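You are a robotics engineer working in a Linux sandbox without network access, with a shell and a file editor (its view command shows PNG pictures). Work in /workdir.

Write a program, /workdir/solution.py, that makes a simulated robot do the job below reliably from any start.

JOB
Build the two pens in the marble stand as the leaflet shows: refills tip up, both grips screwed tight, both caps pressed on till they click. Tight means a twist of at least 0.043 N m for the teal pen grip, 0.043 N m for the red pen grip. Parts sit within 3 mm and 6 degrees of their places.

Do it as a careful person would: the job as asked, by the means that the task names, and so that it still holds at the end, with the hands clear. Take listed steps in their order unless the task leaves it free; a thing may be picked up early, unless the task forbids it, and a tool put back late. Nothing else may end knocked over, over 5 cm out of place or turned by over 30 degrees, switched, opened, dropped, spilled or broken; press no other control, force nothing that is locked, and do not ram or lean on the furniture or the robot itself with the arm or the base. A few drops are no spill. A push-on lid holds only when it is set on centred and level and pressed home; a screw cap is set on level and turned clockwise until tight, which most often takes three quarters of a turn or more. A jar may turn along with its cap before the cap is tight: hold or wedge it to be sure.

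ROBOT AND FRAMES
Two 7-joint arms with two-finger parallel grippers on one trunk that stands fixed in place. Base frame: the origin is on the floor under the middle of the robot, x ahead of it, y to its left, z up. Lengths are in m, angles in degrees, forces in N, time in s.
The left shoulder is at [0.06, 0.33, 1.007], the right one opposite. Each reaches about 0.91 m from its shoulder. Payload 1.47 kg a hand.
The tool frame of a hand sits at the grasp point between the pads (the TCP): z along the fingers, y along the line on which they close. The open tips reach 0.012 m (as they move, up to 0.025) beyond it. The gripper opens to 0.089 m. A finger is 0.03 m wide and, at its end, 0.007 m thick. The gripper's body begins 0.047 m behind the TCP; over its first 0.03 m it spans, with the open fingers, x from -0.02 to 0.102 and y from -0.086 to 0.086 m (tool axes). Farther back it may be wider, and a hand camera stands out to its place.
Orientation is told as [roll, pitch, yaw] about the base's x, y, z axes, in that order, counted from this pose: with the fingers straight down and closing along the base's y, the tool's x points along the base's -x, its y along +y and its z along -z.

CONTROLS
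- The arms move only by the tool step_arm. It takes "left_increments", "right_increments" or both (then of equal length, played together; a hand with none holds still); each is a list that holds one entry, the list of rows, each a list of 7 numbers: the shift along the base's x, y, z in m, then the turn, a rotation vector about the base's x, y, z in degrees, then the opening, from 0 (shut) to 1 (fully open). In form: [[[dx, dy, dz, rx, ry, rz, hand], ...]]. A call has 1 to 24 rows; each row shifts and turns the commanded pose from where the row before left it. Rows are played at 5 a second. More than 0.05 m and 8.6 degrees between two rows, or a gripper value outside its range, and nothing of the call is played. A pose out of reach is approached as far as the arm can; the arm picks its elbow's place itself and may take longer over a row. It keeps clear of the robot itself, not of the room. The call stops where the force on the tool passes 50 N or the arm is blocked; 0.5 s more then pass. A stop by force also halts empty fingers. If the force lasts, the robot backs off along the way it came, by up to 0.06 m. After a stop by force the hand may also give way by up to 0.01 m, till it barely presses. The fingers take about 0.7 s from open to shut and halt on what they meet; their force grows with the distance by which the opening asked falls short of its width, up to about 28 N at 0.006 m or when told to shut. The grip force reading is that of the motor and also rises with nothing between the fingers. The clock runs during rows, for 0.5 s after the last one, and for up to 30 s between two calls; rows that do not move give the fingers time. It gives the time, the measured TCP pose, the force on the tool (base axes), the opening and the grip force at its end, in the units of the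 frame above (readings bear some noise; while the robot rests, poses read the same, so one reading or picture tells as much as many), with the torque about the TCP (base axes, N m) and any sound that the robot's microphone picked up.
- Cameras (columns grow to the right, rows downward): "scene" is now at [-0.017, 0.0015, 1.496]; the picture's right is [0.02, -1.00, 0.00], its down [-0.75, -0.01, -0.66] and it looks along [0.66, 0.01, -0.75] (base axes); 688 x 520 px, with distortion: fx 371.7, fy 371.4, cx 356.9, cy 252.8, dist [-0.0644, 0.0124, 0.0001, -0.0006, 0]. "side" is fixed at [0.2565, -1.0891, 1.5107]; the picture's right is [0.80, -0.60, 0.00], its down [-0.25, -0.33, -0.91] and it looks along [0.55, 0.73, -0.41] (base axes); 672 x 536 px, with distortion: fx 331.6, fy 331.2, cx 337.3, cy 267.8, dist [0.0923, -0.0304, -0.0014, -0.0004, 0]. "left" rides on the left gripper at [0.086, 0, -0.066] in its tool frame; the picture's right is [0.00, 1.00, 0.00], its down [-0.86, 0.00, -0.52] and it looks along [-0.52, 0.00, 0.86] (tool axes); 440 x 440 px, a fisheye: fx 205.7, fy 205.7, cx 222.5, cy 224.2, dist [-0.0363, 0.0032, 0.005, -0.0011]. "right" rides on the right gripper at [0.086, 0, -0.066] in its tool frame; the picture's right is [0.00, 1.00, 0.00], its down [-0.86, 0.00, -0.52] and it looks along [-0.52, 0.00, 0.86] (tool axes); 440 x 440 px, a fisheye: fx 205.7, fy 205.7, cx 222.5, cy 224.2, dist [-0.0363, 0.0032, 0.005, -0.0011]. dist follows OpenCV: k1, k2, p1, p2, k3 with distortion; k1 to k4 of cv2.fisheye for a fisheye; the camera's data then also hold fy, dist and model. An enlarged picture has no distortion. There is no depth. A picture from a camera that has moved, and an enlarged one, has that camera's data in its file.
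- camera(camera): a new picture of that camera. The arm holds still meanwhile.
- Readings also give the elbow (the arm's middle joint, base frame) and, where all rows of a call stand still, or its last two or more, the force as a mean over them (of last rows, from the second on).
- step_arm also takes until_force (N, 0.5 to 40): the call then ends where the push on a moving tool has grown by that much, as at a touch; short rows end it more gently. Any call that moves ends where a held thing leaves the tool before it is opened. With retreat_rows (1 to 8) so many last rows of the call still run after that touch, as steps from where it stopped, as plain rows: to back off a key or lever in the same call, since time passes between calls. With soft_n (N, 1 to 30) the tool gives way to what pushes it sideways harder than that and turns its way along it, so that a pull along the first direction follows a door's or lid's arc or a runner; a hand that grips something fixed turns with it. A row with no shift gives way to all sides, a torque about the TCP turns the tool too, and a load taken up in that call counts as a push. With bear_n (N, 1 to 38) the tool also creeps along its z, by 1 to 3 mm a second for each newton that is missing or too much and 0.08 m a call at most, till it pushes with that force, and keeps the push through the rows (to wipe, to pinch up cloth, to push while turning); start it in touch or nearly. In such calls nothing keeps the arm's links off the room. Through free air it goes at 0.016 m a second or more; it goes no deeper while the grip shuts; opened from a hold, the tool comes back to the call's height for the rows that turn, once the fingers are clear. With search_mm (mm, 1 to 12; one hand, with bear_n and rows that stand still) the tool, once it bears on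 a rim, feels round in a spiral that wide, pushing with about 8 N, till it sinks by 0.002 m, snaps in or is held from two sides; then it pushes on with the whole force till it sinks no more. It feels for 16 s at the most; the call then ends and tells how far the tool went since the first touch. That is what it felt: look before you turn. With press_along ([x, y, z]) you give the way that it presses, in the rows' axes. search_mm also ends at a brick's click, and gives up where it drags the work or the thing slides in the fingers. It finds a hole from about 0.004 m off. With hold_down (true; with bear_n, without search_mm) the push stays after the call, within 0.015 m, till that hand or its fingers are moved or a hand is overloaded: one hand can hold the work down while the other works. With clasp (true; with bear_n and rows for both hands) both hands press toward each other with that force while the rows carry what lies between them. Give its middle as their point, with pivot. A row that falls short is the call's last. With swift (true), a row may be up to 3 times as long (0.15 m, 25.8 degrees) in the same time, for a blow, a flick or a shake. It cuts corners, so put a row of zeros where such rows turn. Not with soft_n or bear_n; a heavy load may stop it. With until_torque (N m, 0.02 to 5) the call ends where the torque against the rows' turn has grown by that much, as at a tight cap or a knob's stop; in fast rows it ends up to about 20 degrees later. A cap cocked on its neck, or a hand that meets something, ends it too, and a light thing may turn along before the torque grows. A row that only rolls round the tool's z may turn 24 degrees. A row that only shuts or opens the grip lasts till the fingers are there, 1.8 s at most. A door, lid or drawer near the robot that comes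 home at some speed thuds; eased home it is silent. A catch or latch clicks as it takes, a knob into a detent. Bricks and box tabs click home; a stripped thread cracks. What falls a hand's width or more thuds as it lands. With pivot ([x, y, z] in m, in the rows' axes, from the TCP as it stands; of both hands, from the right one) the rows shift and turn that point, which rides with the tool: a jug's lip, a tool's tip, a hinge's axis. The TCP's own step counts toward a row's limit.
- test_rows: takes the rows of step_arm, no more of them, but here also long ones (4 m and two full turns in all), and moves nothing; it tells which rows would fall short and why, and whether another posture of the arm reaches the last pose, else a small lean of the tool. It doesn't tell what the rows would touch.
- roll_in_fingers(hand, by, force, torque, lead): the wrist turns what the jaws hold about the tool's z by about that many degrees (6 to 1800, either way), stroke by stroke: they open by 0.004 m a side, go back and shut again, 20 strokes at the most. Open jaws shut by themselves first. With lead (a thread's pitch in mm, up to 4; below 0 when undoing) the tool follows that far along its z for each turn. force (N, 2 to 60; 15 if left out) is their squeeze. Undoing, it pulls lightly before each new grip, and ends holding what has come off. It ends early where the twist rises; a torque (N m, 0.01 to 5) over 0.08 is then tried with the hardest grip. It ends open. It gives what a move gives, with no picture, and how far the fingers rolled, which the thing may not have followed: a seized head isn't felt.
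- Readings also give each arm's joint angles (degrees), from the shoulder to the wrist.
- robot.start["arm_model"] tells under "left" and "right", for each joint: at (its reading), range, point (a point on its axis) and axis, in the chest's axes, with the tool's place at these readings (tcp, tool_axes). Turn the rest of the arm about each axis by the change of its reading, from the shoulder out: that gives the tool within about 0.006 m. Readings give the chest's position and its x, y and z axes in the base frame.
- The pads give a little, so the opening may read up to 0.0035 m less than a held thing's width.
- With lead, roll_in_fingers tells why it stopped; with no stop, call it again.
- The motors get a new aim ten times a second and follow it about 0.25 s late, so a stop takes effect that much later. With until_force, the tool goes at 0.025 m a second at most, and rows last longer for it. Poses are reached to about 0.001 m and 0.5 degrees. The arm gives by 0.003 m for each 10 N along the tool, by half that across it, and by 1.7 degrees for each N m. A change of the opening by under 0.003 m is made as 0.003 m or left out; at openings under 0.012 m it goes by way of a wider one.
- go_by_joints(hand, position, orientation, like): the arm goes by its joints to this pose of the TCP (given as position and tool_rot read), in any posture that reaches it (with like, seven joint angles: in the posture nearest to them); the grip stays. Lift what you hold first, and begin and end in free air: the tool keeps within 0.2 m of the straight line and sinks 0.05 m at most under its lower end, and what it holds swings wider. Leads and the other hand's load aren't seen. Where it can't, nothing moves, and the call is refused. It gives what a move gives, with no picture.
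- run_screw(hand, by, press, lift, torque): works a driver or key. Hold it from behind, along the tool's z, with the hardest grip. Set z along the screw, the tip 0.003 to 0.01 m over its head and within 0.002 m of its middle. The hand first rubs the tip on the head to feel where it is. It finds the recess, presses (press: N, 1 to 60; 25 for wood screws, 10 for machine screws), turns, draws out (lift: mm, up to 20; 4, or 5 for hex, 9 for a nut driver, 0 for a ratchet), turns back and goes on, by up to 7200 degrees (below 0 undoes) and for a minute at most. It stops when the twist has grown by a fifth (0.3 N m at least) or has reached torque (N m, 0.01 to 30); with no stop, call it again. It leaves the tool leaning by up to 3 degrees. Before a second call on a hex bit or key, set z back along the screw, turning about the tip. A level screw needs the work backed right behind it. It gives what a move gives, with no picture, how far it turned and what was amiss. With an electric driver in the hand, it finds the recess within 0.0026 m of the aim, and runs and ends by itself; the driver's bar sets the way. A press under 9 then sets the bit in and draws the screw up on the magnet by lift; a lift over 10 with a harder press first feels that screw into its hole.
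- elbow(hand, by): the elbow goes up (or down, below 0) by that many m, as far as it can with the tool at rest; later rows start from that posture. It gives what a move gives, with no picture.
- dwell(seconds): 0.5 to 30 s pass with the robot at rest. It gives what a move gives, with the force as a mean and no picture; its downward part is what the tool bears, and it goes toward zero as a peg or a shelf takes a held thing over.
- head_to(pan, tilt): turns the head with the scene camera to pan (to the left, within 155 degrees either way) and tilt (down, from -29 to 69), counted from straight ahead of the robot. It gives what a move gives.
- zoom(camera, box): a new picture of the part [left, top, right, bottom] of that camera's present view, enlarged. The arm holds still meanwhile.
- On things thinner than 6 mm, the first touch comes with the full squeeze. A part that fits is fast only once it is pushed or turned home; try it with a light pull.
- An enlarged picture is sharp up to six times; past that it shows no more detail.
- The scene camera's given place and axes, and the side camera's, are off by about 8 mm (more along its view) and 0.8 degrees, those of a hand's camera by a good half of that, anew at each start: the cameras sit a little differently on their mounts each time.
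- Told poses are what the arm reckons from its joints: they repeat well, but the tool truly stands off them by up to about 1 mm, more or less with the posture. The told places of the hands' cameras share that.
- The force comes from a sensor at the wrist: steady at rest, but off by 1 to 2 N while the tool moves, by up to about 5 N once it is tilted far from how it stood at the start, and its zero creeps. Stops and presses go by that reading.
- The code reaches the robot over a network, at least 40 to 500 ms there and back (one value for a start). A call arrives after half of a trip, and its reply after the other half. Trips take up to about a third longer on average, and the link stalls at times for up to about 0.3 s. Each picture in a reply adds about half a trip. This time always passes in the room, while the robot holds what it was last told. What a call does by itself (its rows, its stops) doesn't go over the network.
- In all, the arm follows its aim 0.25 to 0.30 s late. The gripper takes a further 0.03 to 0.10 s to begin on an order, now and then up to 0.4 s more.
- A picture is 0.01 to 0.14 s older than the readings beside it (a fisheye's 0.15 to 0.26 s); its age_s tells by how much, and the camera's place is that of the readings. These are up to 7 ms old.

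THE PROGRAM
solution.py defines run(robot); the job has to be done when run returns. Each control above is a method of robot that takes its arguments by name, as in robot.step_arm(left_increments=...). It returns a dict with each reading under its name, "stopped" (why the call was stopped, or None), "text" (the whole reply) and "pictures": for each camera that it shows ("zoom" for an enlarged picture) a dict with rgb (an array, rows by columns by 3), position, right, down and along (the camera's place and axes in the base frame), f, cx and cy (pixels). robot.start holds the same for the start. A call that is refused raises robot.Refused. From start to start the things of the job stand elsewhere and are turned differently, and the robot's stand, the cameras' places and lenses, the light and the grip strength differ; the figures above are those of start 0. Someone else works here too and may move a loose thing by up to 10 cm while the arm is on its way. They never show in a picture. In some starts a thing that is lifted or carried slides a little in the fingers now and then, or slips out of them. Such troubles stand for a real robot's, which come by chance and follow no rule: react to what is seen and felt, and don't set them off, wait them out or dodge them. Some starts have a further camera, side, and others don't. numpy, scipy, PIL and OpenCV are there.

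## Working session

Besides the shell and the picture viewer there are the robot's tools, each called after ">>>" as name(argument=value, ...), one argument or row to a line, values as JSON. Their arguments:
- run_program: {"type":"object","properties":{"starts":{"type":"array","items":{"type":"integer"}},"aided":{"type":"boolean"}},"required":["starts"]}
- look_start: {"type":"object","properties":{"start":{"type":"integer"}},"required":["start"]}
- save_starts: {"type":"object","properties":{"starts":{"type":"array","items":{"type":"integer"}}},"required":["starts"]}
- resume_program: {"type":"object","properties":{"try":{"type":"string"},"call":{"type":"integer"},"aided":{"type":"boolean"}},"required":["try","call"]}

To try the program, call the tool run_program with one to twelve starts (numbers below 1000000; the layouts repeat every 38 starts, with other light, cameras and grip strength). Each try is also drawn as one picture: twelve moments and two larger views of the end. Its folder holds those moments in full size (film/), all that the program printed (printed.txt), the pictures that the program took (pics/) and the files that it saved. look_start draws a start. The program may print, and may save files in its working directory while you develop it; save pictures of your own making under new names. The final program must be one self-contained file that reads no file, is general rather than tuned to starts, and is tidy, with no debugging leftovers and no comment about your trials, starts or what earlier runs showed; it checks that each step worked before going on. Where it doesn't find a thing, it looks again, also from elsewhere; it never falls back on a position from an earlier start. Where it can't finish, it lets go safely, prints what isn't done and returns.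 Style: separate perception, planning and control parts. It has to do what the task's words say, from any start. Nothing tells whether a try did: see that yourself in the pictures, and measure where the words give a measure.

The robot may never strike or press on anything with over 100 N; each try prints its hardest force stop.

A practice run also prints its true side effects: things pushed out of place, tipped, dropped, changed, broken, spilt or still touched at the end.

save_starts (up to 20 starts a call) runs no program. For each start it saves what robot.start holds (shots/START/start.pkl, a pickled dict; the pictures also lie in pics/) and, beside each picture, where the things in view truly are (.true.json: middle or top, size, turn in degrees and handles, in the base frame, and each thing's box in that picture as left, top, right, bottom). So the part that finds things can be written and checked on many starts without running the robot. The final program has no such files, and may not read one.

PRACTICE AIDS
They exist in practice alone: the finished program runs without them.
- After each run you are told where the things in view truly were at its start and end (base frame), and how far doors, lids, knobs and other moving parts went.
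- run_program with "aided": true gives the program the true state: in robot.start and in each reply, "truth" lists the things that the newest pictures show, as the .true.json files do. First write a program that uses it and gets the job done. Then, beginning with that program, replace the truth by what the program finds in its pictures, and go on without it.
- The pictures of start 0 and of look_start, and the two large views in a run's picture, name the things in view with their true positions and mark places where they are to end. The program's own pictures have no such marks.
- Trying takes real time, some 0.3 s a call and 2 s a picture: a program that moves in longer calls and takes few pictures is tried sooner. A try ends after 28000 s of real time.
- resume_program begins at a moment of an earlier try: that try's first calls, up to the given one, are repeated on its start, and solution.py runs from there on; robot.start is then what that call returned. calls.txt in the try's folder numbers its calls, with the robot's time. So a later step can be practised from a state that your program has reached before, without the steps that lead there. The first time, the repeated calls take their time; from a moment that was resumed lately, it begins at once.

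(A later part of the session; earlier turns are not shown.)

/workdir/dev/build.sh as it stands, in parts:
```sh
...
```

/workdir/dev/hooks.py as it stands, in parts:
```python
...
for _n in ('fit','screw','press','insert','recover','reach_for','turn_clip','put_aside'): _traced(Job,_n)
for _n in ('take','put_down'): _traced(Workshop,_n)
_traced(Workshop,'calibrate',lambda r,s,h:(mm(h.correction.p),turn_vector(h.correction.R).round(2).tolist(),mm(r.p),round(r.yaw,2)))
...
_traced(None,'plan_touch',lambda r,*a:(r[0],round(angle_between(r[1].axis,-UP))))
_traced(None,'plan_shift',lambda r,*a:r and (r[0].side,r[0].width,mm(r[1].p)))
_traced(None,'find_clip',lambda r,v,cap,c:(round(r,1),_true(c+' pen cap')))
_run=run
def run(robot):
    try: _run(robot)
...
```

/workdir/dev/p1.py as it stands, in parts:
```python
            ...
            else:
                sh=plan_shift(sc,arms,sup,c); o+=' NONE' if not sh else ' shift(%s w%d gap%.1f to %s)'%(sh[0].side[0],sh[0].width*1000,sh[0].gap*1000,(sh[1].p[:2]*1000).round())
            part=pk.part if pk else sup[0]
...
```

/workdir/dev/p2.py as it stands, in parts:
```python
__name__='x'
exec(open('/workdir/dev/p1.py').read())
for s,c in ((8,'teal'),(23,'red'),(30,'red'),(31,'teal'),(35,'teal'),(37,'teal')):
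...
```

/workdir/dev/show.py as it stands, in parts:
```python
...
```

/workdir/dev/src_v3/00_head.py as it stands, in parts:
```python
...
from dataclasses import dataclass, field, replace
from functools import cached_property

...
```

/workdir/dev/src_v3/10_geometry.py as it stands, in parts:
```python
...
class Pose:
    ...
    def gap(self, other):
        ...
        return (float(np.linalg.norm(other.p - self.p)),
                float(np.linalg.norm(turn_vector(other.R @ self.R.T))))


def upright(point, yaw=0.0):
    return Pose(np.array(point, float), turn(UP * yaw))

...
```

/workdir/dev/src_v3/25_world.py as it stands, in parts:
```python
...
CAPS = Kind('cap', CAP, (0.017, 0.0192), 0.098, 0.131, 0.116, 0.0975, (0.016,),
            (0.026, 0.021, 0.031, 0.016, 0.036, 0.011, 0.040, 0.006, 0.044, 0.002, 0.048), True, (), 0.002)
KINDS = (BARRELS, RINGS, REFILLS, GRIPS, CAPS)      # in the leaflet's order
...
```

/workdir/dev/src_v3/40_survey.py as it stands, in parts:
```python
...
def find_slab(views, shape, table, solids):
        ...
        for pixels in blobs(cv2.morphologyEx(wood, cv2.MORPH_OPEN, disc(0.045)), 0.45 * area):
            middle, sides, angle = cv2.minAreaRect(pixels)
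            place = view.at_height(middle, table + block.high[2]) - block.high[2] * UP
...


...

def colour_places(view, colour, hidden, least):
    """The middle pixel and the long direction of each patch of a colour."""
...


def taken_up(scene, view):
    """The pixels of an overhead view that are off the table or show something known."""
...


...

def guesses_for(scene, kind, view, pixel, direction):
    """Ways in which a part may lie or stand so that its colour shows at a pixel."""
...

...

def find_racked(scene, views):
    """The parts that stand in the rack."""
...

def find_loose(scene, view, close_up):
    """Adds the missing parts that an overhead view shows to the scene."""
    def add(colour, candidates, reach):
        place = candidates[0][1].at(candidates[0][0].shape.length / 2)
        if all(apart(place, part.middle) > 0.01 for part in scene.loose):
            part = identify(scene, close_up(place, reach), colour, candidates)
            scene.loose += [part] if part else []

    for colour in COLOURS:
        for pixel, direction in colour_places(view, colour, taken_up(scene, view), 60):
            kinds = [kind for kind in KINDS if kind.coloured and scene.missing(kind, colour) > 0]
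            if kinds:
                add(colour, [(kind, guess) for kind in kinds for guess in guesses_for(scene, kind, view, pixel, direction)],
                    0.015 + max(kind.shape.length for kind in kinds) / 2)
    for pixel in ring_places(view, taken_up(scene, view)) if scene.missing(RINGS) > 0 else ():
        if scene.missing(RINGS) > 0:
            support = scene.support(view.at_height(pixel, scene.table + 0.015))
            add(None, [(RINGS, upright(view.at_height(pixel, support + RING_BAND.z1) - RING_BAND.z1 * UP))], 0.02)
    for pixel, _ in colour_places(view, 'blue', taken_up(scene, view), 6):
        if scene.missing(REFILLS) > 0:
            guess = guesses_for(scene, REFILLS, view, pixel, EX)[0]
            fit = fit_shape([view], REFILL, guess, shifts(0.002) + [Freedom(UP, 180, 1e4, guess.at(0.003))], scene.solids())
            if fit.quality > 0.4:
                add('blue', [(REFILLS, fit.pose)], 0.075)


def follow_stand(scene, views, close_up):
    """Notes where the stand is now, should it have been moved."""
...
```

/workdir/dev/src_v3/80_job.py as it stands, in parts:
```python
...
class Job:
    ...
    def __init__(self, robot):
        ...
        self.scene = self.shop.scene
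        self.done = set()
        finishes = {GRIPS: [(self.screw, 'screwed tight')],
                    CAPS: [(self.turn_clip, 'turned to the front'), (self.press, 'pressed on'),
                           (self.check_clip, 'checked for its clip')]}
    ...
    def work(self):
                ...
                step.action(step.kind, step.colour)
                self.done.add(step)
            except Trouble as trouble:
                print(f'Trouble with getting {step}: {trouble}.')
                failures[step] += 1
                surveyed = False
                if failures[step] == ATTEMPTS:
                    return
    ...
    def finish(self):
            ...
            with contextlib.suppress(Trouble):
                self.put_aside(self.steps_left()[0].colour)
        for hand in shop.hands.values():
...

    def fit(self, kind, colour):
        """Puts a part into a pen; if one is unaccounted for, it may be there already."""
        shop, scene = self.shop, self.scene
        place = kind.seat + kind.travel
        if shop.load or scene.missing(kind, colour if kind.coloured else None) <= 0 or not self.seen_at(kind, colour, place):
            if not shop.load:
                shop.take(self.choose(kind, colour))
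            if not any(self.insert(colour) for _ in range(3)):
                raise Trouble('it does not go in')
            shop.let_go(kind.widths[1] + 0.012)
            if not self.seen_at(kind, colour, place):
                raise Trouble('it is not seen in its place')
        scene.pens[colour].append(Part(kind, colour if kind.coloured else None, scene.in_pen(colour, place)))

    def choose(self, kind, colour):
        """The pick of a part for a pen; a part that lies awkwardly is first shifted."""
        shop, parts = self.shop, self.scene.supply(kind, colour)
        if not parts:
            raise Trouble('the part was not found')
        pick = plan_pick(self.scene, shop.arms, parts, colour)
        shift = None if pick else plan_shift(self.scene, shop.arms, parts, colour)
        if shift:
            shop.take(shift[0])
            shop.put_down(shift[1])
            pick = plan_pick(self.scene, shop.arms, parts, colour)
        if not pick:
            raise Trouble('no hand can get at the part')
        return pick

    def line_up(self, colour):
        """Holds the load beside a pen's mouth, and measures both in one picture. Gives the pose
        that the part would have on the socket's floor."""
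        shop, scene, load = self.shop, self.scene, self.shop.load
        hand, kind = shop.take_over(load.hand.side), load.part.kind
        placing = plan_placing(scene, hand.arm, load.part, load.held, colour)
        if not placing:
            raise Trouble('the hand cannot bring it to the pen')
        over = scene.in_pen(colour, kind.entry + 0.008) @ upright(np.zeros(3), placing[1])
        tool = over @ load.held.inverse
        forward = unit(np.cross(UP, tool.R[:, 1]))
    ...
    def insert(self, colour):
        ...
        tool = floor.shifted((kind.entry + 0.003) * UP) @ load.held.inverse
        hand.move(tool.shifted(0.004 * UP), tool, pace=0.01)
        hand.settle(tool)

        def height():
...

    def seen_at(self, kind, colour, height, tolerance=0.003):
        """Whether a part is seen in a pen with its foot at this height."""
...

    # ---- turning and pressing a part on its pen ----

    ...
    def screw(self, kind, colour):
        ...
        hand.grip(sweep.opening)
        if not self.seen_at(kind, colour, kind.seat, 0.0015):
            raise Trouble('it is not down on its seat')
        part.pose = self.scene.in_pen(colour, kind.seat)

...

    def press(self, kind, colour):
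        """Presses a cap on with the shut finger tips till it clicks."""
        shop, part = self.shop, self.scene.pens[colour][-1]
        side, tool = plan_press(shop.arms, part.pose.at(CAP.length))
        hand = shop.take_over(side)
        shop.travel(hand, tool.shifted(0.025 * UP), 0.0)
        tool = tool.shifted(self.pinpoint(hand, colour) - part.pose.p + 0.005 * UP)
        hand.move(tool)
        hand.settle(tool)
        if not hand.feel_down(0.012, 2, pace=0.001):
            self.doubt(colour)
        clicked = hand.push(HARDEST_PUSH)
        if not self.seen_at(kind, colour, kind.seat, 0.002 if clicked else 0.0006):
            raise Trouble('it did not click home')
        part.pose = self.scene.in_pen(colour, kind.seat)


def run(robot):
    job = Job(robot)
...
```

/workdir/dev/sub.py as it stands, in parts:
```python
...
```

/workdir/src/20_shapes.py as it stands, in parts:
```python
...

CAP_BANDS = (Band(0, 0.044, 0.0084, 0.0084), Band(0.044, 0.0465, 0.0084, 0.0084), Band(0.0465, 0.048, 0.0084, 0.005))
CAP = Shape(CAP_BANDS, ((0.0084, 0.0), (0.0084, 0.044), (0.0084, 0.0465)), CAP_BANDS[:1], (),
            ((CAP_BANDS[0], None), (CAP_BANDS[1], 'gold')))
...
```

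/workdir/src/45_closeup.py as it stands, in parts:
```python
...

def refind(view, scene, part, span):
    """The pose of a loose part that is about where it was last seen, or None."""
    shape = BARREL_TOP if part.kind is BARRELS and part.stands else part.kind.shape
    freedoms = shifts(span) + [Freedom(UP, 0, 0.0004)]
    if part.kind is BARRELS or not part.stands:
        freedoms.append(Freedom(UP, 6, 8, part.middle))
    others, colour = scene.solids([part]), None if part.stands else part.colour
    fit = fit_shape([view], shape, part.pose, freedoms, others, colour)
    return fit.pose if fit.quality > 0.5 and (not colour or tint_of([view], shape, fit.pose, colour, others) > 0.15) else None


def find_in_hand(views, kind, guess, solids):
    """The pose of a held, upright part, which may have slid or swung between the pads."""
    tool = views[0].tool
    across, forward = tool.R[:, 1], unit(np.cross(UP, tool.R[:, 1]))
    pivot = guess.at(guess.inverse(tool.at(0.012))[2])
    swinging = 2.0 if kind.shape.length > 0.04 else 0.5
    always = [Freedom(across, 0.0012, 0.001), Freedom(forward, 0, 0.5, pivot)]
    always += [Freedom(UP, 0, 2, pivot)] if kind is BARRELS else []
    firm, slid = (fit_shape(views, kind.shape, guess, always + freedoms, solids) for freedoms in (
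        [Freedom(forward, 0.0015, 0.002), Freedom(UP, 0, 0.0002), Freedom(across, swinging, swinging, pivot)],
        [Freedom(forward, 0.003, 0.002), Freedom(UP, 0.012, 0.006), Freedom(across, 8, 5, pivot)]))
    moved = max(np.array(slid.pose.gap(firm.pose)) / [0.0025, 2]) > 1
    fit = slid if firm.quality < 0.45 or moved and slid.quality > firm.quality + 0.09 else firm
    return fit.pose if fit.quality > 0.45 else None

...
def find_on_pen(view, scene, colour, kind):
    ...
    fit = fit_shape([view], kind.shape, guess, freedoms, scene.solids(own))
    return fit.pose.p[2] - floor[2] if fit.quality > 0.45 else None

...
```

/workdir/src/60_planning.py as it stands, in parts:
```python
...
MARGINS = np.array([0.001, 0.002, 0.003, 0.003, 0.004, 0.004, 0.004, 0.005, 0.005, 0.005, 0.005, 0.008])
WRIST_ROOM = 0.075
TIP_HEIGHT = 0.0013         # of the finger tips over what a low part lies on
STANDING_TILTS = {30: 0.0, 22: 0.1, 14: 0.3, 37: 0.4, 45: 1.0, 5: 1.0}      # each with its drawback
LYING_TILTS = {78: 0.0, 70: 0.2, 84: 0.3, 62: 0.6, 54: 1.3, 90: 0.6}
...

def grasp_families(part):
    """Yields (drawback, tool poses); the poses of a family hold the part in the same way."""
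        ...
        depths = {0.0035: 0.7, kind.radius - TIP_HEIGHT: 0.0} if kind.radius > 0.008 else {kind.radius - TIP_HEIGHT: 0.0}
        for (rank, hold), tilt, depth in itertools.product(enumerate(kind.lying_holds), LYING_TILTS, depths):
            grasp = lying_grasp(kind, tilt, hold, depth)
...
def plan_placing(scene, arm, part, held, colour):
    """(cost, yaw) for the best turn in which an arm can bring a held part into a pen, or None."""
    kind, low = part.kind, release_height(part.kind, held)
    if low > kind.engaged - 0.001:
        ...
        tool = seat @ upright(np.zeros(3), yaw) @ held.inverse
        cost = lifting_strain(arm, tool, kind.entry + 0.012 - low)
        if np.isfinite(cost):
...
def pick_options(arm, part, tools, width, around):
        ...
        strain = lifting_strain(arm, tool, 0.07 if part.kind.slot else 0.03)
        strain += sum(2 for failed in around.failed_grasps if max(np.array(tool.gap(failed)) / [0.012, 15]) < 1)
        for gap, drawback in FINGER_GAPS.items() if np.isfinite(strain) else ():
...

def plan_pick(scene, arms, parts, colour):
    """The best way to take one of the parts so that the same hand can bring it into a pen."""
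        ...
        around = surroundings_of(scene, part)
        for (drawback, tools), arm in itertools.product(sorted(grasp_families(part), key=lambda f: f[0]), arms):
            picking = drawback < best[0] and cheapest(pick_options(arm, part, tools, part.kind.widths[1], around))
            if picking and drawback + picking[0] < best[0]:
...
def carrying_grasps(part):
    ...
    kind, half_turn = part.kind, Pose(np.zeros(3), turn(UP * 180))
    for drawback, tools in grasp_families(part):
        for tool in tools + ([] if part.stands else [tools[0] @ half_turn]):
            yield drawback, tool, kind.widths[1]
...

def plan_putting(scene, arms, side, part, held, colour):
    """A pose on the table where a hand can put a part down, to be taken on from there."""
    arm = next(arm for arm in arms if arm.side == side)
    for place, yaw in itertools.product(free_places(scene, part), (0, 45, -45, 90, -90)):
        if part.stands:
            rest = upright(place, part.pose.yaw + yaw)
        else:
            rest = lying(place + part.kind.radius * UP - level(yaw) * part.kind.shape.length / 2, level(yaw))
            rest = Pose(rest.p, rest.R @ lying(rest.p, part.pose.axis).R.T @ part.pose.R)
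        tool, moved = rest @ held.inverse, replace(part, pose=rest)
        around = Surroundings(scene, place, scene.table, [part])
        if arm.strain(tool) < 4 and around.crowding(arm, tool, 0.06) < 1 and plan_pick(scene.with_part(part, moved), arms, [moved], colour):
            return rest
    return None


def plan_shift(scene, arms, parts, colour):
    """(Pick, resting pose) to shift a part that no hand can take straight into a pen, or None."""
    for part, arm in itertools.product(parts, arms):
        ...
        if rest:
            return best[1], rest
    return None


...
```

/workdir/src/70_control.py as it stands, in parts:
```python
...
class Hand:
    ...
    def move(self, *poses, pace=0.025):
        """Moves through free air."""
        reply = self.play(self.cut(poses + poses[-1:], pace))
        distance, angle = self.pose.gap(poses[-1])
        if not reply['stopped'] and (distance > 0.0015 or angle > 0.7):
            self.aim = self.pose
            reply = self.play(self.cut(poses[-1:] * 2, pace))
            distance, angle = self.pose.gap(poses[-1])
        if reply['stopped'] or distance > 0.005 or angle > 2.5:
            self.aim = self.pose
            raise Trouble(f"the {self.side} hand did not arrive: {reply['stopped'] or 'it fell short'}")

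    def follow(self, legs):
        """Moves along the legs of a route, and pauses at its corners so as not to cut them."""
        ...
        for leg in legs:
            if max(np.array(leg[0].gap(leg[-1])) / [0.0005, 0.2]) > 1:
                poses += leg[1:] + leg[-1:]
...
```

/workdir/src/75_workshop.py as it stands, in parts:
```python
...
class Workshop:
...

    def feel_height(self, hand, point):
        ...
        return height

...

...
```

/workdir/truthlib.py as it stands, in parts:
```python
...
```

```bash
cd /workdir; cat > dev/e1.py <<'E'
exec(open('/workdir/dev/sub.py').read())
sub('10','''                float(np.linalg.norm(turn_vector(other.R @ self.R.T))))
''','''                float(np.linalg.norm(turn_vector(other.R @ self.R.T))))

    def near(self, other, distance, angle):
        return all(np.array(self.gap(other)) <= (distance, angle))
''')
sub('45',"""    moved = max(np.array(slid.pose.gap(firm.pose)) / [0.0025, 2]) > 1
    fit = slid if firm.quality < 0.45 or moved and slid.quality > firm.quality + 0.09 else firm
""","""    moved = not slid.pose.near(firm.pose, 0.0025, 2) and slid.quality > firm.quality + 0.09
    fit = slid if moved or firm.quality < 0.45 else firm
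""")
sub('60',"max(np.array(tool.gap(failed)) / [0.012, 15]) < 1","tool.near(failed, 0.012, 15)")
sub('70',"if max(np.array(leg[0].gap(leg[-1])) / [0.0005, 0.2]) > 1:","if not leg[0].near(leg[-1], 0.0005, 0.2):")
between('70',"        reply = self.play(self.cut(poses + poses[-1:], pace))","    def follow(",'''        reply = self.play(self.cut(poses + poses[-1:], pace))
        if not reply['stopped'] and not self.pose.near(poses[-1], 0.0015, 0.7):
            self.aim = self.pose
            reply = self.play(self.cut(poses[-1:] * 2, pace))
        if reply['stopped'] or not self.pose.near(poses[-1], 0.005, 2.5):
            self.aim = self.pose
            raise Trouble(f"the {self.side} hand did not arrive: {reply['stopped'] or 'it fell short'}")

''')
between('45',"def refind(","def find_in_hand(",'''def refind(view, scene, part, span):
    """The pose of a loose part that is about where it was last seen, or None."""
    shape = BARREL_TOP if part.kind is BARRELS and part.stands else part.kind.shape
    freedoms = shifts(span) + [Freedom(UP, 0, 0.0004)]
    if part.kind is BARRELS or not part.stands:
        freedoms.append(Freedom(UP, 6, 8, part.middle))
    others, colour = scene.solids([part]), None if part.stands else part.colour
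    fit = fit_shape([view], shape, part.pose, freedoms, others, colour)
    if not part.stands:
        middle = fit.pose.at(shape.length / 2)
        leaning = fit_shape([view], shape, fit.pose, shifts(0.001, 0.003) + [
            Freedom(unit(middle - view.camera.p), 0.008, 0.006), Freedom(UP, 0, 5, middle),
            Freedom(unit(np.cross(UP, fit.pose.axis)), 24, 15, middle)], others, colour)
        if leaning.quality > fit.quality + 0.06 and not leaning.pose.near(fit.pose, 0.005, 5):
            fit = leaning
    coloured = not colour or tint_of([view], shape, fit.pose, colour, others) > 0.15
    return fit.pose if fit.quality > 0.5 and coloured else None


''')
sub('20',"CAP_BANDS = (Band(0, 0.044, 0.0084, 0.0084), Band(0.044, 0.0465, 0.0084, 0.0084), Band(0.0465, 0.048, 0.0084, 0.005))","CAP_BANDS = (Band(0, 0.044, 0.0085, 0.0085), Band(0.044, 0.0465, 0.0085, 0.0085), Band(0.0465, 0.048, 0.0085, 0.005))")
sub('20',"((0.0084, 0.0), (0.0084, 0.044), (0.0084, 0.0465))","((0.0085, 0.0), (0.0085, 0.044), (0.0085, 0.0465))")
E
python3 dev/e1.py; python3 dev/t_lean.py | awk '{if ($3<"d0.2"){n++; a+=$9; q+=substr($7,2)} else {m++; b+=$9; p+=substr($7,2)}} END {print a/n,q/n,b/m,p/m}'; python3 dev/refit.py 026_start76 CAP > /dev/null
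```

```text
0.981481 0.858148 0.42963 0.763704
```

View /workdir/pics/m.png

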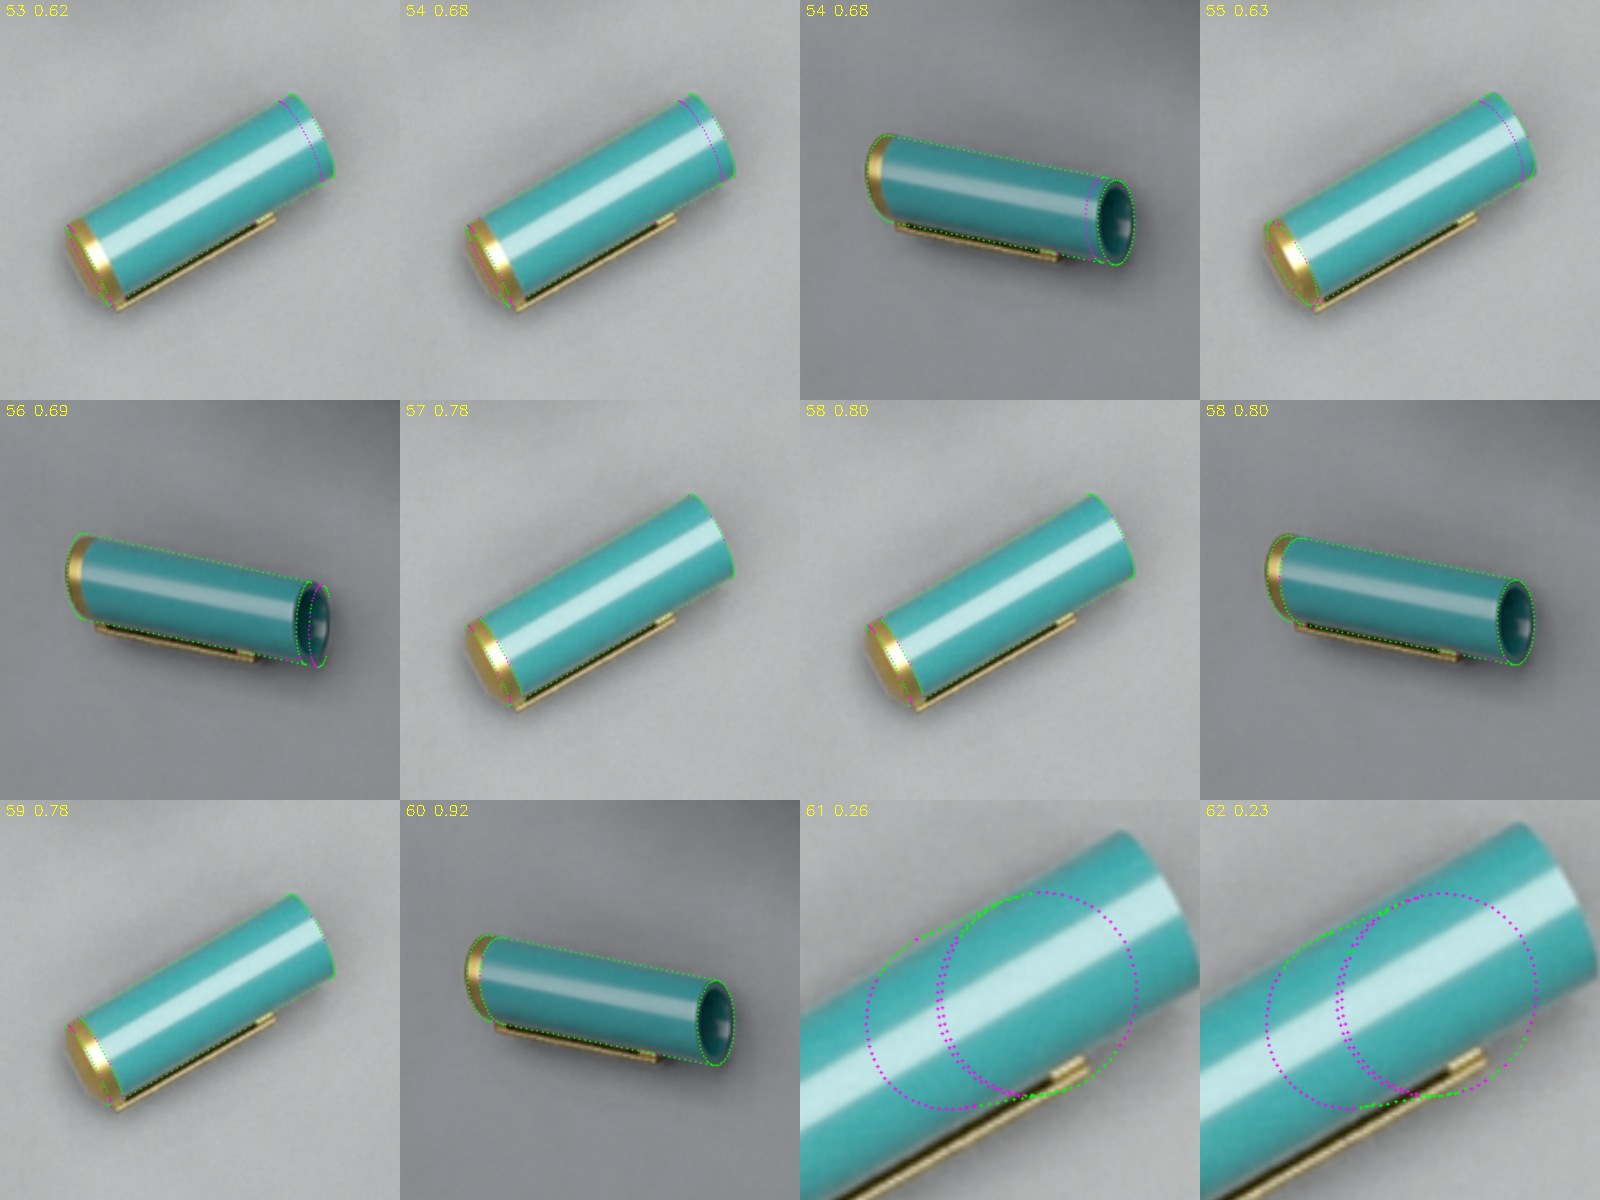

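```bash
cd /workdir; cat > dev/e1.py <<'E'
exec(open('/workdir/dev/sub.py').read())
# ---- survey: a candidate has to account for its patch of colour
between('40',"def colour_places(","def taken_up(",'''def colour_patches(view, colour, hidden, least):
    """The pixels of each patch of a colour."""
    mask = ((view.tints[colour] > 0.5) & ~hidden).astype(np.uint8)
    return blobs(cv2.morphologyEx(mask, cv2.MORPH_CLOSE, disc(0.007)), least)


def share_explained(view, patch, kind, pose):
    """How much of a patch of colour a part in this pose accounts for."""
    columns, rows = patch.T.astype(int)
    return cover(view, [(Shape(kind.shape.painted[0][:1]), pose)], 0.002)[rows, columns].mean()


''')
between('40',"def guesses_for(","def find_racked(",'''def guesses_for(scene, kind, view, patch):
    """Ways in which a part may lie or stand so that its colour shows as this patch."""
    band, _ = kind.shape.painted[0]
    pixel, direction = patch.mean(axis=0), np.r_[np.linalg.eigh(np.cov(patch.T))[1][::-1, 1], 0]
    along, support = (band.z0 + band.z1) / 2, scene.support(view.at_height(pixel, scene.table + 0.015))
    middle = view.at_height(pixel, support + kind.radius)
    on_a_flat = upright(np.zeros(3), 90 if kind is BARRELS else 0)
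    return ([lying(middle - along * axis, axis) @ on_a_flat for axis in (direction, -direction)]
            + [upright(view.at_height(pixel, support + along) - along * UP)])


def identify(scene, views, colour, candidates, explained):
    """The best of the (kind, guess) candidates as a Part, or None if none of them fits."""
    options = []
    for kind, guess in candidates:
        fit = fit_loose(views, kind, colour, guess, scene.solids())
        tint = tint_of(views, kind.shape, fit.pose, colour, scene.solids())
        if fit.quality > 0.45 and tint > 0.2:
            part = Part(kind, colour if kind.coloured else None, resting(scene, kind, fit.pose))
            options.append((-fit.quality - 0.5 * tint - explained(kind, fit.pose), part))
    best = cheapest(options)
    return best and best[1]


''')
between('40',"def find_loose(","def follow_stand(",'''def find_loose(scene, view, close_up):
    """Adds the missing parts that an overhead view shows to the scene."""
    def add(colour, candidates, reach, explained=lambda kind, pose: 0):
        place = candidates[0][1].at(candidates[0][0].shape.length / 2)
        if all(apart(place, part.middle) > 0.01 for part in scene.loose):
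            part = identify(scene, close_up(place, reach), colour, candidates, explained)
            scene.loose += [part] if part else []

    for colour in COLOURS:
        for patch in colour_patches(view, colour, taken_up(scene, view), 60):
            kinds = [kind for kind in KINDS if kind.coloured and scene.missing(kind, colour) > 0]
            if kinds:
                add(colour, [(kind, guess) for kind in kinds for guess in guesses_for(scene, kind, view, patch)],
                    0.015 + max(kind.shape.length for kind in kinds) / 2, partial(share_explained, view, patch))
    for pixel in ring_places(view, taken_up(scene, view)) if scene.missing(RINGS) > 0 else ():
        if scene.missing(RINGS) > 0:
            support = scene.support(view.at_height(pixel, scene.table + 0.015))
            add(None, [(RINGS, upright(view.at_height(pixel, support + RING_BAND.z1) - RING_BAND.z1 * UP))], 0.02)
    for patch in colour_patches(view, 'blue', taken_up(scene, view), 6):
        if scene.missing(REFILLS) > 0:
            guess = guesses_for(scene, REFILLS, view, patch)[0]
            fit = fit_shape([view], REFILL, guess, shifts(0.002) + [Freedom(UP, 180, 1e4, guess.at(0.003))], scene.solids())
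            if fit.quality > 0.4:
                add('blue', [(REFILLS, fit.pose)], 0.075)


''')
sub('00',"from functools import cached_property","from functools import cached_property, partial")
sub('40',"middle, sides, angle = cv2.minAreaRect(pixels)","middle, _, angle = cv2.minAreaRect(pixels)")
# ---- planning
sub('25',"(0.026, 0.021, 0.031, 0.016, 0.036, 0.011, 0.040, 0.006, 0.044, 0.002, 0.048), True, (), 0.002)","(0.026, 0.021, 0.031, 0.016, 0.036, 0.011, 0.040), True, (), 0.002)")
sub('60','''def grasp_families(part):''','''def grasp_families(part, lying_holds):''')
sub('60',"enumerate(kind.lying_holds), LYING_TILTS","enumerate(lying_holds), LYING_TILTS")
sub('60',"""        for (drawback, tools), arm in itertools.product(sorted(grasp_families(part), key=lambda f: f[0]), arms):
""","""        families = sorted(grasp_families(part, part.kind.lying_holds), key=lambda family: family[0])
        for (drawback, tools), arm in itertools.product(families, arms):
""")
sub('60',"""    for drawback, tools in grasp_families(part):
""","""    holds = kind.shape.length * (0.5 + np.array([0, 1, -1, 2, -2, 3, -3, 4, -4, 5, -5]) / 10)
    for drawback, tools in grasp_families(part, holds):
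""")
sub('60',"kind.entry + 0.012 - low","kind.entry + HOVER + 0.002 - low")
sub('60',"WRIST_ROOM = 0.075\n","WRIST_ROOM = 0.075\nHOVER = 0.014               # of a part's foot over the pen, while the two are lined up\n")
sub('60','''def plan_pick(scene''','''def still_possible(scene, arm, pick):
    """Whether a pick has room and is in reach now that its part has been seen better."""
    return np.isfinite(arm.strain(pick.tool) + surroundings_of(scene, pick.part).crowding(arm, pick.tool, pick.opening))


def plan_pick(scene''')
between('60',"def plan_putting(","def plan_shift(",'''def plan_putting(scene, arms, side, part, held, colour):
    """A pose on the table where a hand can put a part down; given a pen's colour, one from which
    it can be taken on to that pen."""
    arm = next(arm for arm in arms if arm.side == side)
    for place, yaw in itertools.product(free_places(scene, part), (0, 45, -45, 90, -90, 135, -135, 180)):
        if part.stands:
            rest = upright(place, part.pose.yaw + yaw)
        else:
            rest = lying(place + part.kind.radius * UP - level(yaw) * part.kind.shape.length / 2, level(yaw))
            rest = Pose(rest.p, rest.R @ lying(rest.p, part.pose.axis).R.T @ part.pose.R)
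        tool, moved = rest @ held.inverse, replace(part, pose=rest)
        if (arm.strain(tool) < 4 and Surroundings(scene, place, scene.table, [part]).crowding(arm, tool, 0.06) < 1
                and (not colour or plan_pick(scene.with_part(part, moved), arms, [moved], colour))):
            return rest
    return None


''')
# ---- workshop
between('75',"    def take(self, pick):","        self.scene.failed_grasps.append",'''    def approach(self, pick):
        """Looks at a part from above and from close by; tells whether the pick still holds good."""
        hand, part = self.take_over(pick.side), pick.part
        self.travel(hand, aloft(self.scene, hand.arm, pick.tool, pick.opening), pick.opening)
        self.refind(hand, part, 0.008)
        hand.follow([climb(hand.arm, self.hover(hand, pick.tool, part, pick.opening), hand.aim)[::-1]])
        self.refind(hand, part, 0.003)
        return still_possible(self.scene, hand.arm, pick)

    def take(self, pick):
        """Grips the part that the hand has approached, and lifts it a little."""
        hand, part = self.hands[pick.side], pick.part
''')
between('75',"    def feel_height(self","    def calibrate(self",'''    def feel_height(self, hand, point):
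        """The height at which the shut finger tips meet a surface near a point; None if they don't."""
        tool = plan_touch([hand.arm], point)[1]
        hand.move(tool.shifted(0.006 * UP))
        hand.settle(tool.shifted(0.006 * UP))
        return point[2] + hand.pose.p[2] - tool.p[2] if hand.feel_down(0.012, 2, pace=0.001) else None

    def feel_stand(self, hand, middle):
        """The height of the stand's top, felt in front of its middle."""
        point = middle - 0.02 * self.scene.stand.R[:, 0]
        above = plan_touch([hand.arm], point)[1].shifted(0.02 * UP)
        self.travel(hand, above, 0.0)
        height = self.feel_height(hand, point)
        self.travel(hand, aloft(self.scene, hand.arm, above, FULL_OPENING), FULL_OPENING)
        if not height:
            raise Trouble(f'the {hand.side} hand did not feel the stand')
        return height

''')
sub('75',"self.feel_height(hand, middle - 0.02 * scene.stand.R[:, 0]))","self.feel_stand(hand, middle))")
# ---- job
sub('80',"        self.done = set()\n","        self.done = set()\n        self.unsure = False     # of what the last try at a step has left on the pen\n")
sub('80',"""                self.done.add(step)
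""","""                self.done.add(step)
                self.unsure = False
""")
sub('80',"""                surveyed = False
                if failures""","""                surveyed, self.unsure = False, True
                if failures""")
sub('80',"self.put_aside(self.steps_left()[0].colour)","self.put_aside(None)")
between('80',"    def fit(self","    def line_up(",'''    def fit(self, kind, colour):
        """Puts a part into a pen, and takes it up again if it is then seen to sit too high."""
        shop, scene = self.shop, self.scene
        place, own = kind.seat + kind.travel, colour if kind.coloured else None
        height = self.height_on_pen(kind, colour, place) if self.unsure and not shop.load else None
        for _ in range(3):
            if height and height > place + 0.002:
                scene.loose.append(Part(kind, own, scene.in_pen(colour, height)))
                self.pick_up(scene.loose[-1:], colour)
            elif height is not None:
                return scene.pens[colour].append(Part(kind, own, scene.in_pen(colour, place)))
            elif not shop.load:
                self.pick_up(scene.supply(kind, colour), colour)
            if not any(self.insert(colour) for _ in range(3)):
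                raise Trouble('it does not go in')
            shop.let_go(kind.widths[1] + 0.012)
            height = self.height_on_pen(kind, colour, place)
            if height is None:
                break
        raise Trouble('it is not seen in its place')

    def pick_up(self, parts, colour):
        """Takes one of these parts for a pen; a part that lies awkwardly is first shifted."""
        shop = self.shop
        if not parts:
            raise Trouble('the part was not found')
        for _ in range(4):
            pick = plan_pick(self.scene, shop.arms, parts, colour)
            pick, rest = (pick, None) if pick else plan_shift(self.scene, shop.arms, parts, colour)
            if not pick:
                break
            if shop.approach(pick):
                shop.take(pick)
                if not rest:
                    return
                shop.put_down(rest)
        raise Trouble('no hand can get at the part')

''')
sub('60','''into a pen, or None."""
    for part, arm in itertools.product(parts, arms):''','''into a pen; Nones if there is no way."""
    for part, arm in itertools.product(parts, arms):''')
sub('60','''            return best[1], rest
    return None
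''','''            return best[1], rest
    return None, None
''')
sub('80',"kind.entry + 0.008)","kind.entry + HOVER)")
sub('80',"""        hand.move(tool.shifted(0.004 * UP), tool, pace=0.01)
        hand.settle(tool)
""","""        hand.move(tool.shifted((HOVER - 0.003) * UP), pace=0.01)
        if not hand.feel_down(HOVER - 0.003, 3, pace=0.004):
            hand.settle(tool)
""")
between('80',"    def seen_at(","    # ---- turning",'''    def height_on_pen(self, kind, colour, expected):
        """How high the foot of a part is seen in a pen, or None. A height that is more than
        expected has to be borne out from other sides."""
        low, heights = STAND_TOP - SOCKET_FLOOR if kind is BARRELS else SHOULDER, []
        for view in self.shop.inspect(self.inspector(colour), colour, low, kind.seat + kind.shape.length):
            height = find_on_pen(view, self.scene, colour, kind)
            heights += [] if height is None else [height]
            if heights and np.mean(heights) < expected + 0.0012:
                break
        return float(np.median(heights)) if heights else None

''')
sub('80',"""        if not self.seen_at(kind, colour, kind.seat, 0.0015):
            raise Trouble('it is not down on its seat')
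""","""        height = self.height_on_pen(kind, colour, kind.seat)
        if height is None or height > kind.seat + 0.0015:
            raise Trouble('it is not down on its seat')
""")
between('80',"    def press(self","def run(",'''    def press(self, kind, colour):
        """Presses a cap on with the shut finger tips till it clicks, and feels whether it is home."""
        shop, part = self.shop, self.scene.pens[colour][-1]
        side, tool = plan_touch(shop.arms, part.pose.at(CAP.length))
        hand = shop.take_over(side)
        shop.travel(hand, tool.shifted(0.025 * UP), 0.035)
        top = self.pinpoint(hand, colour) + CAP.length * UP
        hand.grip(0)
        if not shop.feel_height(hand, top):
            self.doubt(colour)
        clicked = hand.push(HARDEST_PUSH)
        home, height = self.scene.in_pen(colour, kind.seat), shop.feel_height(hand, top)
        if not height or height > home.at(CAP.length)[2] + (0.0015 if clicked else 0.0008):
            raise Trouble('it did not click home')
        part.pose = home


''')
sub('/workdir/dev/hooks.py',"for _n in ('take','put_down'): _traced(Workshop,_n)","for _n in ('approach','take','put_down'): _traced(Workshop,_n)\n_traced(Workshop,'feel_height',lambda r,s,h,p:(r and round(r*1000,2),mm(p)))\n_traced(None,'still_possible',lambda r,*a:r)")
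sub('/workdir/dev/hooks.py',"r and (r[0].side,r[0].width","r[0] and (r[0].side,r[0].width")
sub('/workdir/dev/p1.py',"' NONE' if not sh else","' NONE' if not sh[0] else")
E
python3 dev/e1.py; dev/build.sh final; python3 dev/lint.py; (python3 dev/p1.py $(seq 0 18) > /tmp/pa.txt & python3 dev/p1.py $(seq 19 37) > /tmp/pb.txt; wait); cat /tmp/pa.txt /tmp/pb.txt
```

```text
undefined []
unused ['run']
long [353, 1427, 1428, 2087]
 0 | l14 l14 | l14 r14 | r30 r22 | r22[l0:240] r22[l0:240] | r78[l0:240] l78[r0:240] 9s
 1 | l14 l14 | r14 l5 | r30 l14 | r22[l0:240] r22[l0:240] | l78[l0:240] r78[r0:240] 11s
 2 | r22 l14 | l14 l14 | r22 r22 | r22[l0:240] r22[r0:240] | r78[l0:240] r78[r0:240] 9s
 3 | l22 l30 | l22 r14 | r22 r30 | r22[r15:160] r22[r0:240] | r84[r8:140] r78[r0:240] 5s
 4 | l30 r37 | l30 r14 | r30 r30 | r22[r30:100] r22[r22:120] | r78[r30:100] l84[r37:140] 5s
 5 | l14 l14 | r14 l14 | r30 r22 | r22[l0:240] r22[l0:240] | r78[l0:240] l78[l0:240] 9s
 6 | l22 l30 | --- --- | r30 l30 | r30[l37:120] r22[r30:120] | r78[l30:100] r78[r37:120] 3s
 7 | l14 l14 | l14 r14 | r22 r22 | r22[l0:240] r22[r0:240] | r78[l0:240] r78[r0:240] 6s
 8 | l14 l22 | l22 l22 | r30 r22 | r22[l22:140] r22[r22:160] | r62[l22:140] r78[r15:140] 5s
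 9 | r22 r30 | l22 r14 | l22 r22 | r22[r15:160] r22[r0:240] | r70[r8:140] r78[r0:240] 7s
10 | l14 l22 | l22 l14 | r22 r22 | r22[r0:240] r22[r0:240] | r78[r0:240] r78[r0:240] 7s
11 | l22 l22 | r14 r14 | r22 l14 | r22[l0:240] r22[r0:240] | r78[l0:240] l78[r0:240] 9s
12 | l14 l14 | r14 r5 | r22 r22 | r22[l0:240] r14[l0:240] | l78[l0:240] r70[l0:240] 14s
13 | l14 l14 | l22 r45(3) | r30 r22 | r22[l0:240] r22[l0:240] | r70[l0:240] r78[r0:240] 8s
14 | l14 l22 | l14 r14 | r22 r22 | r22[l0:240] r22[r0:240] | r78[l0:240] r78[r0:240] 11s
15 | l22 l30 | l14 r22 | l22 l30 | r30[l30:120] r30[l37:100] | r78[l30:120] r78[l37:100] 4s
16 | l14 l14 | l14 r22 | r30 l14 | l14[l0:240] r22[l0:240] | l78[l0:240] l78[r0:240] 12s
17 | l22 l22 | r14 r14 | l22 r22 | r22[r0:240] r22[r0:240] | r78[r0:240] l78[r0:240] 9s
18 | l22 l22 | l14 r30 | l22 l22 | l14[l30:140] r30[l37:120] | l78[l22:120] r84[l37:120] 7s
19 | --- --- | l14 l22 | --- --- | --- --- | l78[l22:120] r90[l37:120] 3s
20 | --- --- | l30 r22 | --- --- | --- --- | r78[l30:120] r78[l37:100] 2s
21 | --- --- | l22 r14 | --- --- | --- --- | r70[l22:140] r78[r15:140] 4s
22 | l14 l14 | r22 r14 | r30 l14 | r22[l0:240] r22[l0:240] | r78[l0:240] r78[l0:240] 5s
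23 | l14 l22 | l14 l22 | r30 r22 | r22[l22:140] r22[r22:160] | l78[l22:140] r84[r15:140] 5s
24 | l14 l22 | r14 r14 | r22 r22 | r22[r0:240] r14[r0:240] | l78[r0:240] l78[r0:240] 9s
25 | l14 l22 | l14 r14 | r30 l22 | r30[l8:160] r22[r30:140] | l78[l15:160] l78[r30:140] 3s
26 | l22 l22 | r14 r14 | r22 r22 | r22[r0:240] r22[r0:240] | r62[r0:240] r78[r0:240] 6s
27 | l14 l14 | l22 l14 | r30 r22 | r22[l0:240] r22[l0:240] | r78[l0:240] l78[r0:240] 5s
28 | l14 l14 | r14 l14 | r30 r22 | r22[l0:240] r22[l0:240] | r84[l0:240] l78[r0:240] 8s
29 | l22 l30 | r30 r22 | r30 r30 | r30[l37:120] r22[r30:120] | r78[l30:100] l78[r37:120] 3s
30 | l14 l14 | r14 r14 | r22 r22 | r22[l0:240] r22[l0:240] | r70[l0:240] r70[l0:240] 9s
31 | r22 r22 | l22 --- | r22 r22 | r22[r22:140] r14[r0:240] | shift(r w48 gap7.0 to [556. -65.])[r15:120] r78[r0:240] 7s
32 | l14 l14 | l14 l14 | r22 r22 | r22[l0:240] r14[l0:240] | r78[l0:240] r78[l0:240] 11s
33 | l22 l22 | l14 l14 | r30 l22 | r30[l8:160] r22[r30:140] | r78[l15:160] r78[r30:140] 7s
34 | l22 l22 | l22 l14 | l22 l22 | l14[l0:240] l14[l15:140] | l78[l0:240] l78[l22:140] 4s
35 | l22 l22 | r22 l22 | r30 l22 | r30[l22:140] r22[r22:160] | shift(r w48 gap7.0 to [556. -75.])[l22:140] l78[r15:140] 5s
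36 | l14 l14 | r14 --- | r22 r22 | r22[l0:240] r22[l0:240] | r78[l0:240] l78[l0:240] 7s
37 | l22 l30 | l30 r14 | r30 r22 | r22[r22:140] r22[r0:240] | shift(r w48 gap7.0 to [ 583. -122.])[r30:140] r78[r0:240] 7s
```

```bash
cd /workdir; cat > dev/t_neg.py <<'E'
exec(open('/workdir/dev/devlib.py').read())
from multiprocessing import Pool
_f=fit_shape
def work(run):
    global fit_shape
    V,F=load_run(run); S=pickle.load(open(run+'/dev.pkl','rb'))['states']; out=[]
    P=lambda p:p and Pose(np.array(p[0]),np.array(p[1])); PP=lambda q:Part(KINDS[q[0]],q[1],P(q[2]))
    last=[]
    def fs(*a,**k):
        r=_f(*a,**k); last.append(r); return r
    fit_shape=fs
    prev=None
    for c,R in sorted(S.items()):
        new=set(R['done'])-set(prev or []); prev=R['done']
        if len(new)!=1 or c not in V.tags: continue
        st=new.pop(); colour='teal' if 'teal' in st else 'red'
        sc=Scene()
        for n,p in R['fix'].items(): setattr(sc,n,P(p))
        sc.pens={k:[PP(q) for q in R['pens'][k]] for k in COLOURS}
        k=len(sc.pens[colour]); v=V[c]
        for kind,neg in ((KINDS[k-1],0),(KINDS[k%5],1)):
            if neg and (k==5 or 'grip put' in st): continue
            h=find_on_pen(v,sc,colour,kind); f=last[-1]
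            own=[p for p in sc.pens[colour] if p.kind is kind]
            out.append((kind.name,neg,f.quality,tint_of([v],kind.shape,f.pose,colour,sc.solids(own)),h,run[-8:],c))
    return out
R=sum(Pool(2).map(work,sorted(glob.glob('/workdir/runs/%s_*'%sys.argv[1]))),[])
for name in('barrel','ring','refill','grip','cap'):
    for neg in(0,1):
        A=[r for r in R if r[:2]==(name,neg)]
        pc=lambda x:np.round(np.percentile(x,[0,10,50,90,100]),2)
        if A: print(name,'absent' if neg else 'there',len(A),'found',sum(r[4] is not None for r in A),'q',pc([r[2] for r in A]),'tint',pc([r[3] for r in A]))
E
OMP_NUM_THREADS=1 python3 dev/t_neg.py 026
```

```text
barrel there 24 found 24 q [0.83 0.86 0.88 0.9  0.93] tint [0.22 0.28 0.6  0.96 0.97]
ring there 24 found 24 q [0.82 0.95 0.98 0.99 0.99] tint [1. 1. 1. 1. 1.]
ring absent 24 found 0 q [0.22 0.28 0.34 0.38 0.44] tint [1. 1. 1. 1. 1.]
refill there 24 found 24 q [0.66 0.69 0.78 0.84 0.87] tint [0. 0. 0. 0. 0.]
refill absent 24 found 1 q [0.   0.   0.   0.26 0.51] tint [0. 0. 0. 0. 0.]
grip there 42 found 42 q [0.68 0.72 0.76 0.84 0.9 ] tint [0.09 0.29 0.72 0.91 0.98]
grip absent 24 found 0 q [0.18 0.21 0.32 0.35 0.37] tint [0.   0.   0.   0.01 0.03]
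cap there 88 found 88 q [0.62 0.72 0.83 0.89 0.96] tint [0.09 0.3  0.77 0.86 0.96]
cap absent 21 found 0 q [0.1  0.14 0.23 0.32 0.43] tint [0.   0.   0.   0.07 0.07]
```

```bash
cd /workdir; cat > dev/e1.py <<'E'
exec(open('/workdir/dev/sub.py').read())
sub('45',"return fit.pose.p[2] - floor[2] if fit.quality > 0.45 else None","return fit.pose.p[2] - floor[2] if fit.quality > 0.56 else None")
E
python3 dev/e1.py; dev/build.sh dev
```

```text
(no output)
```

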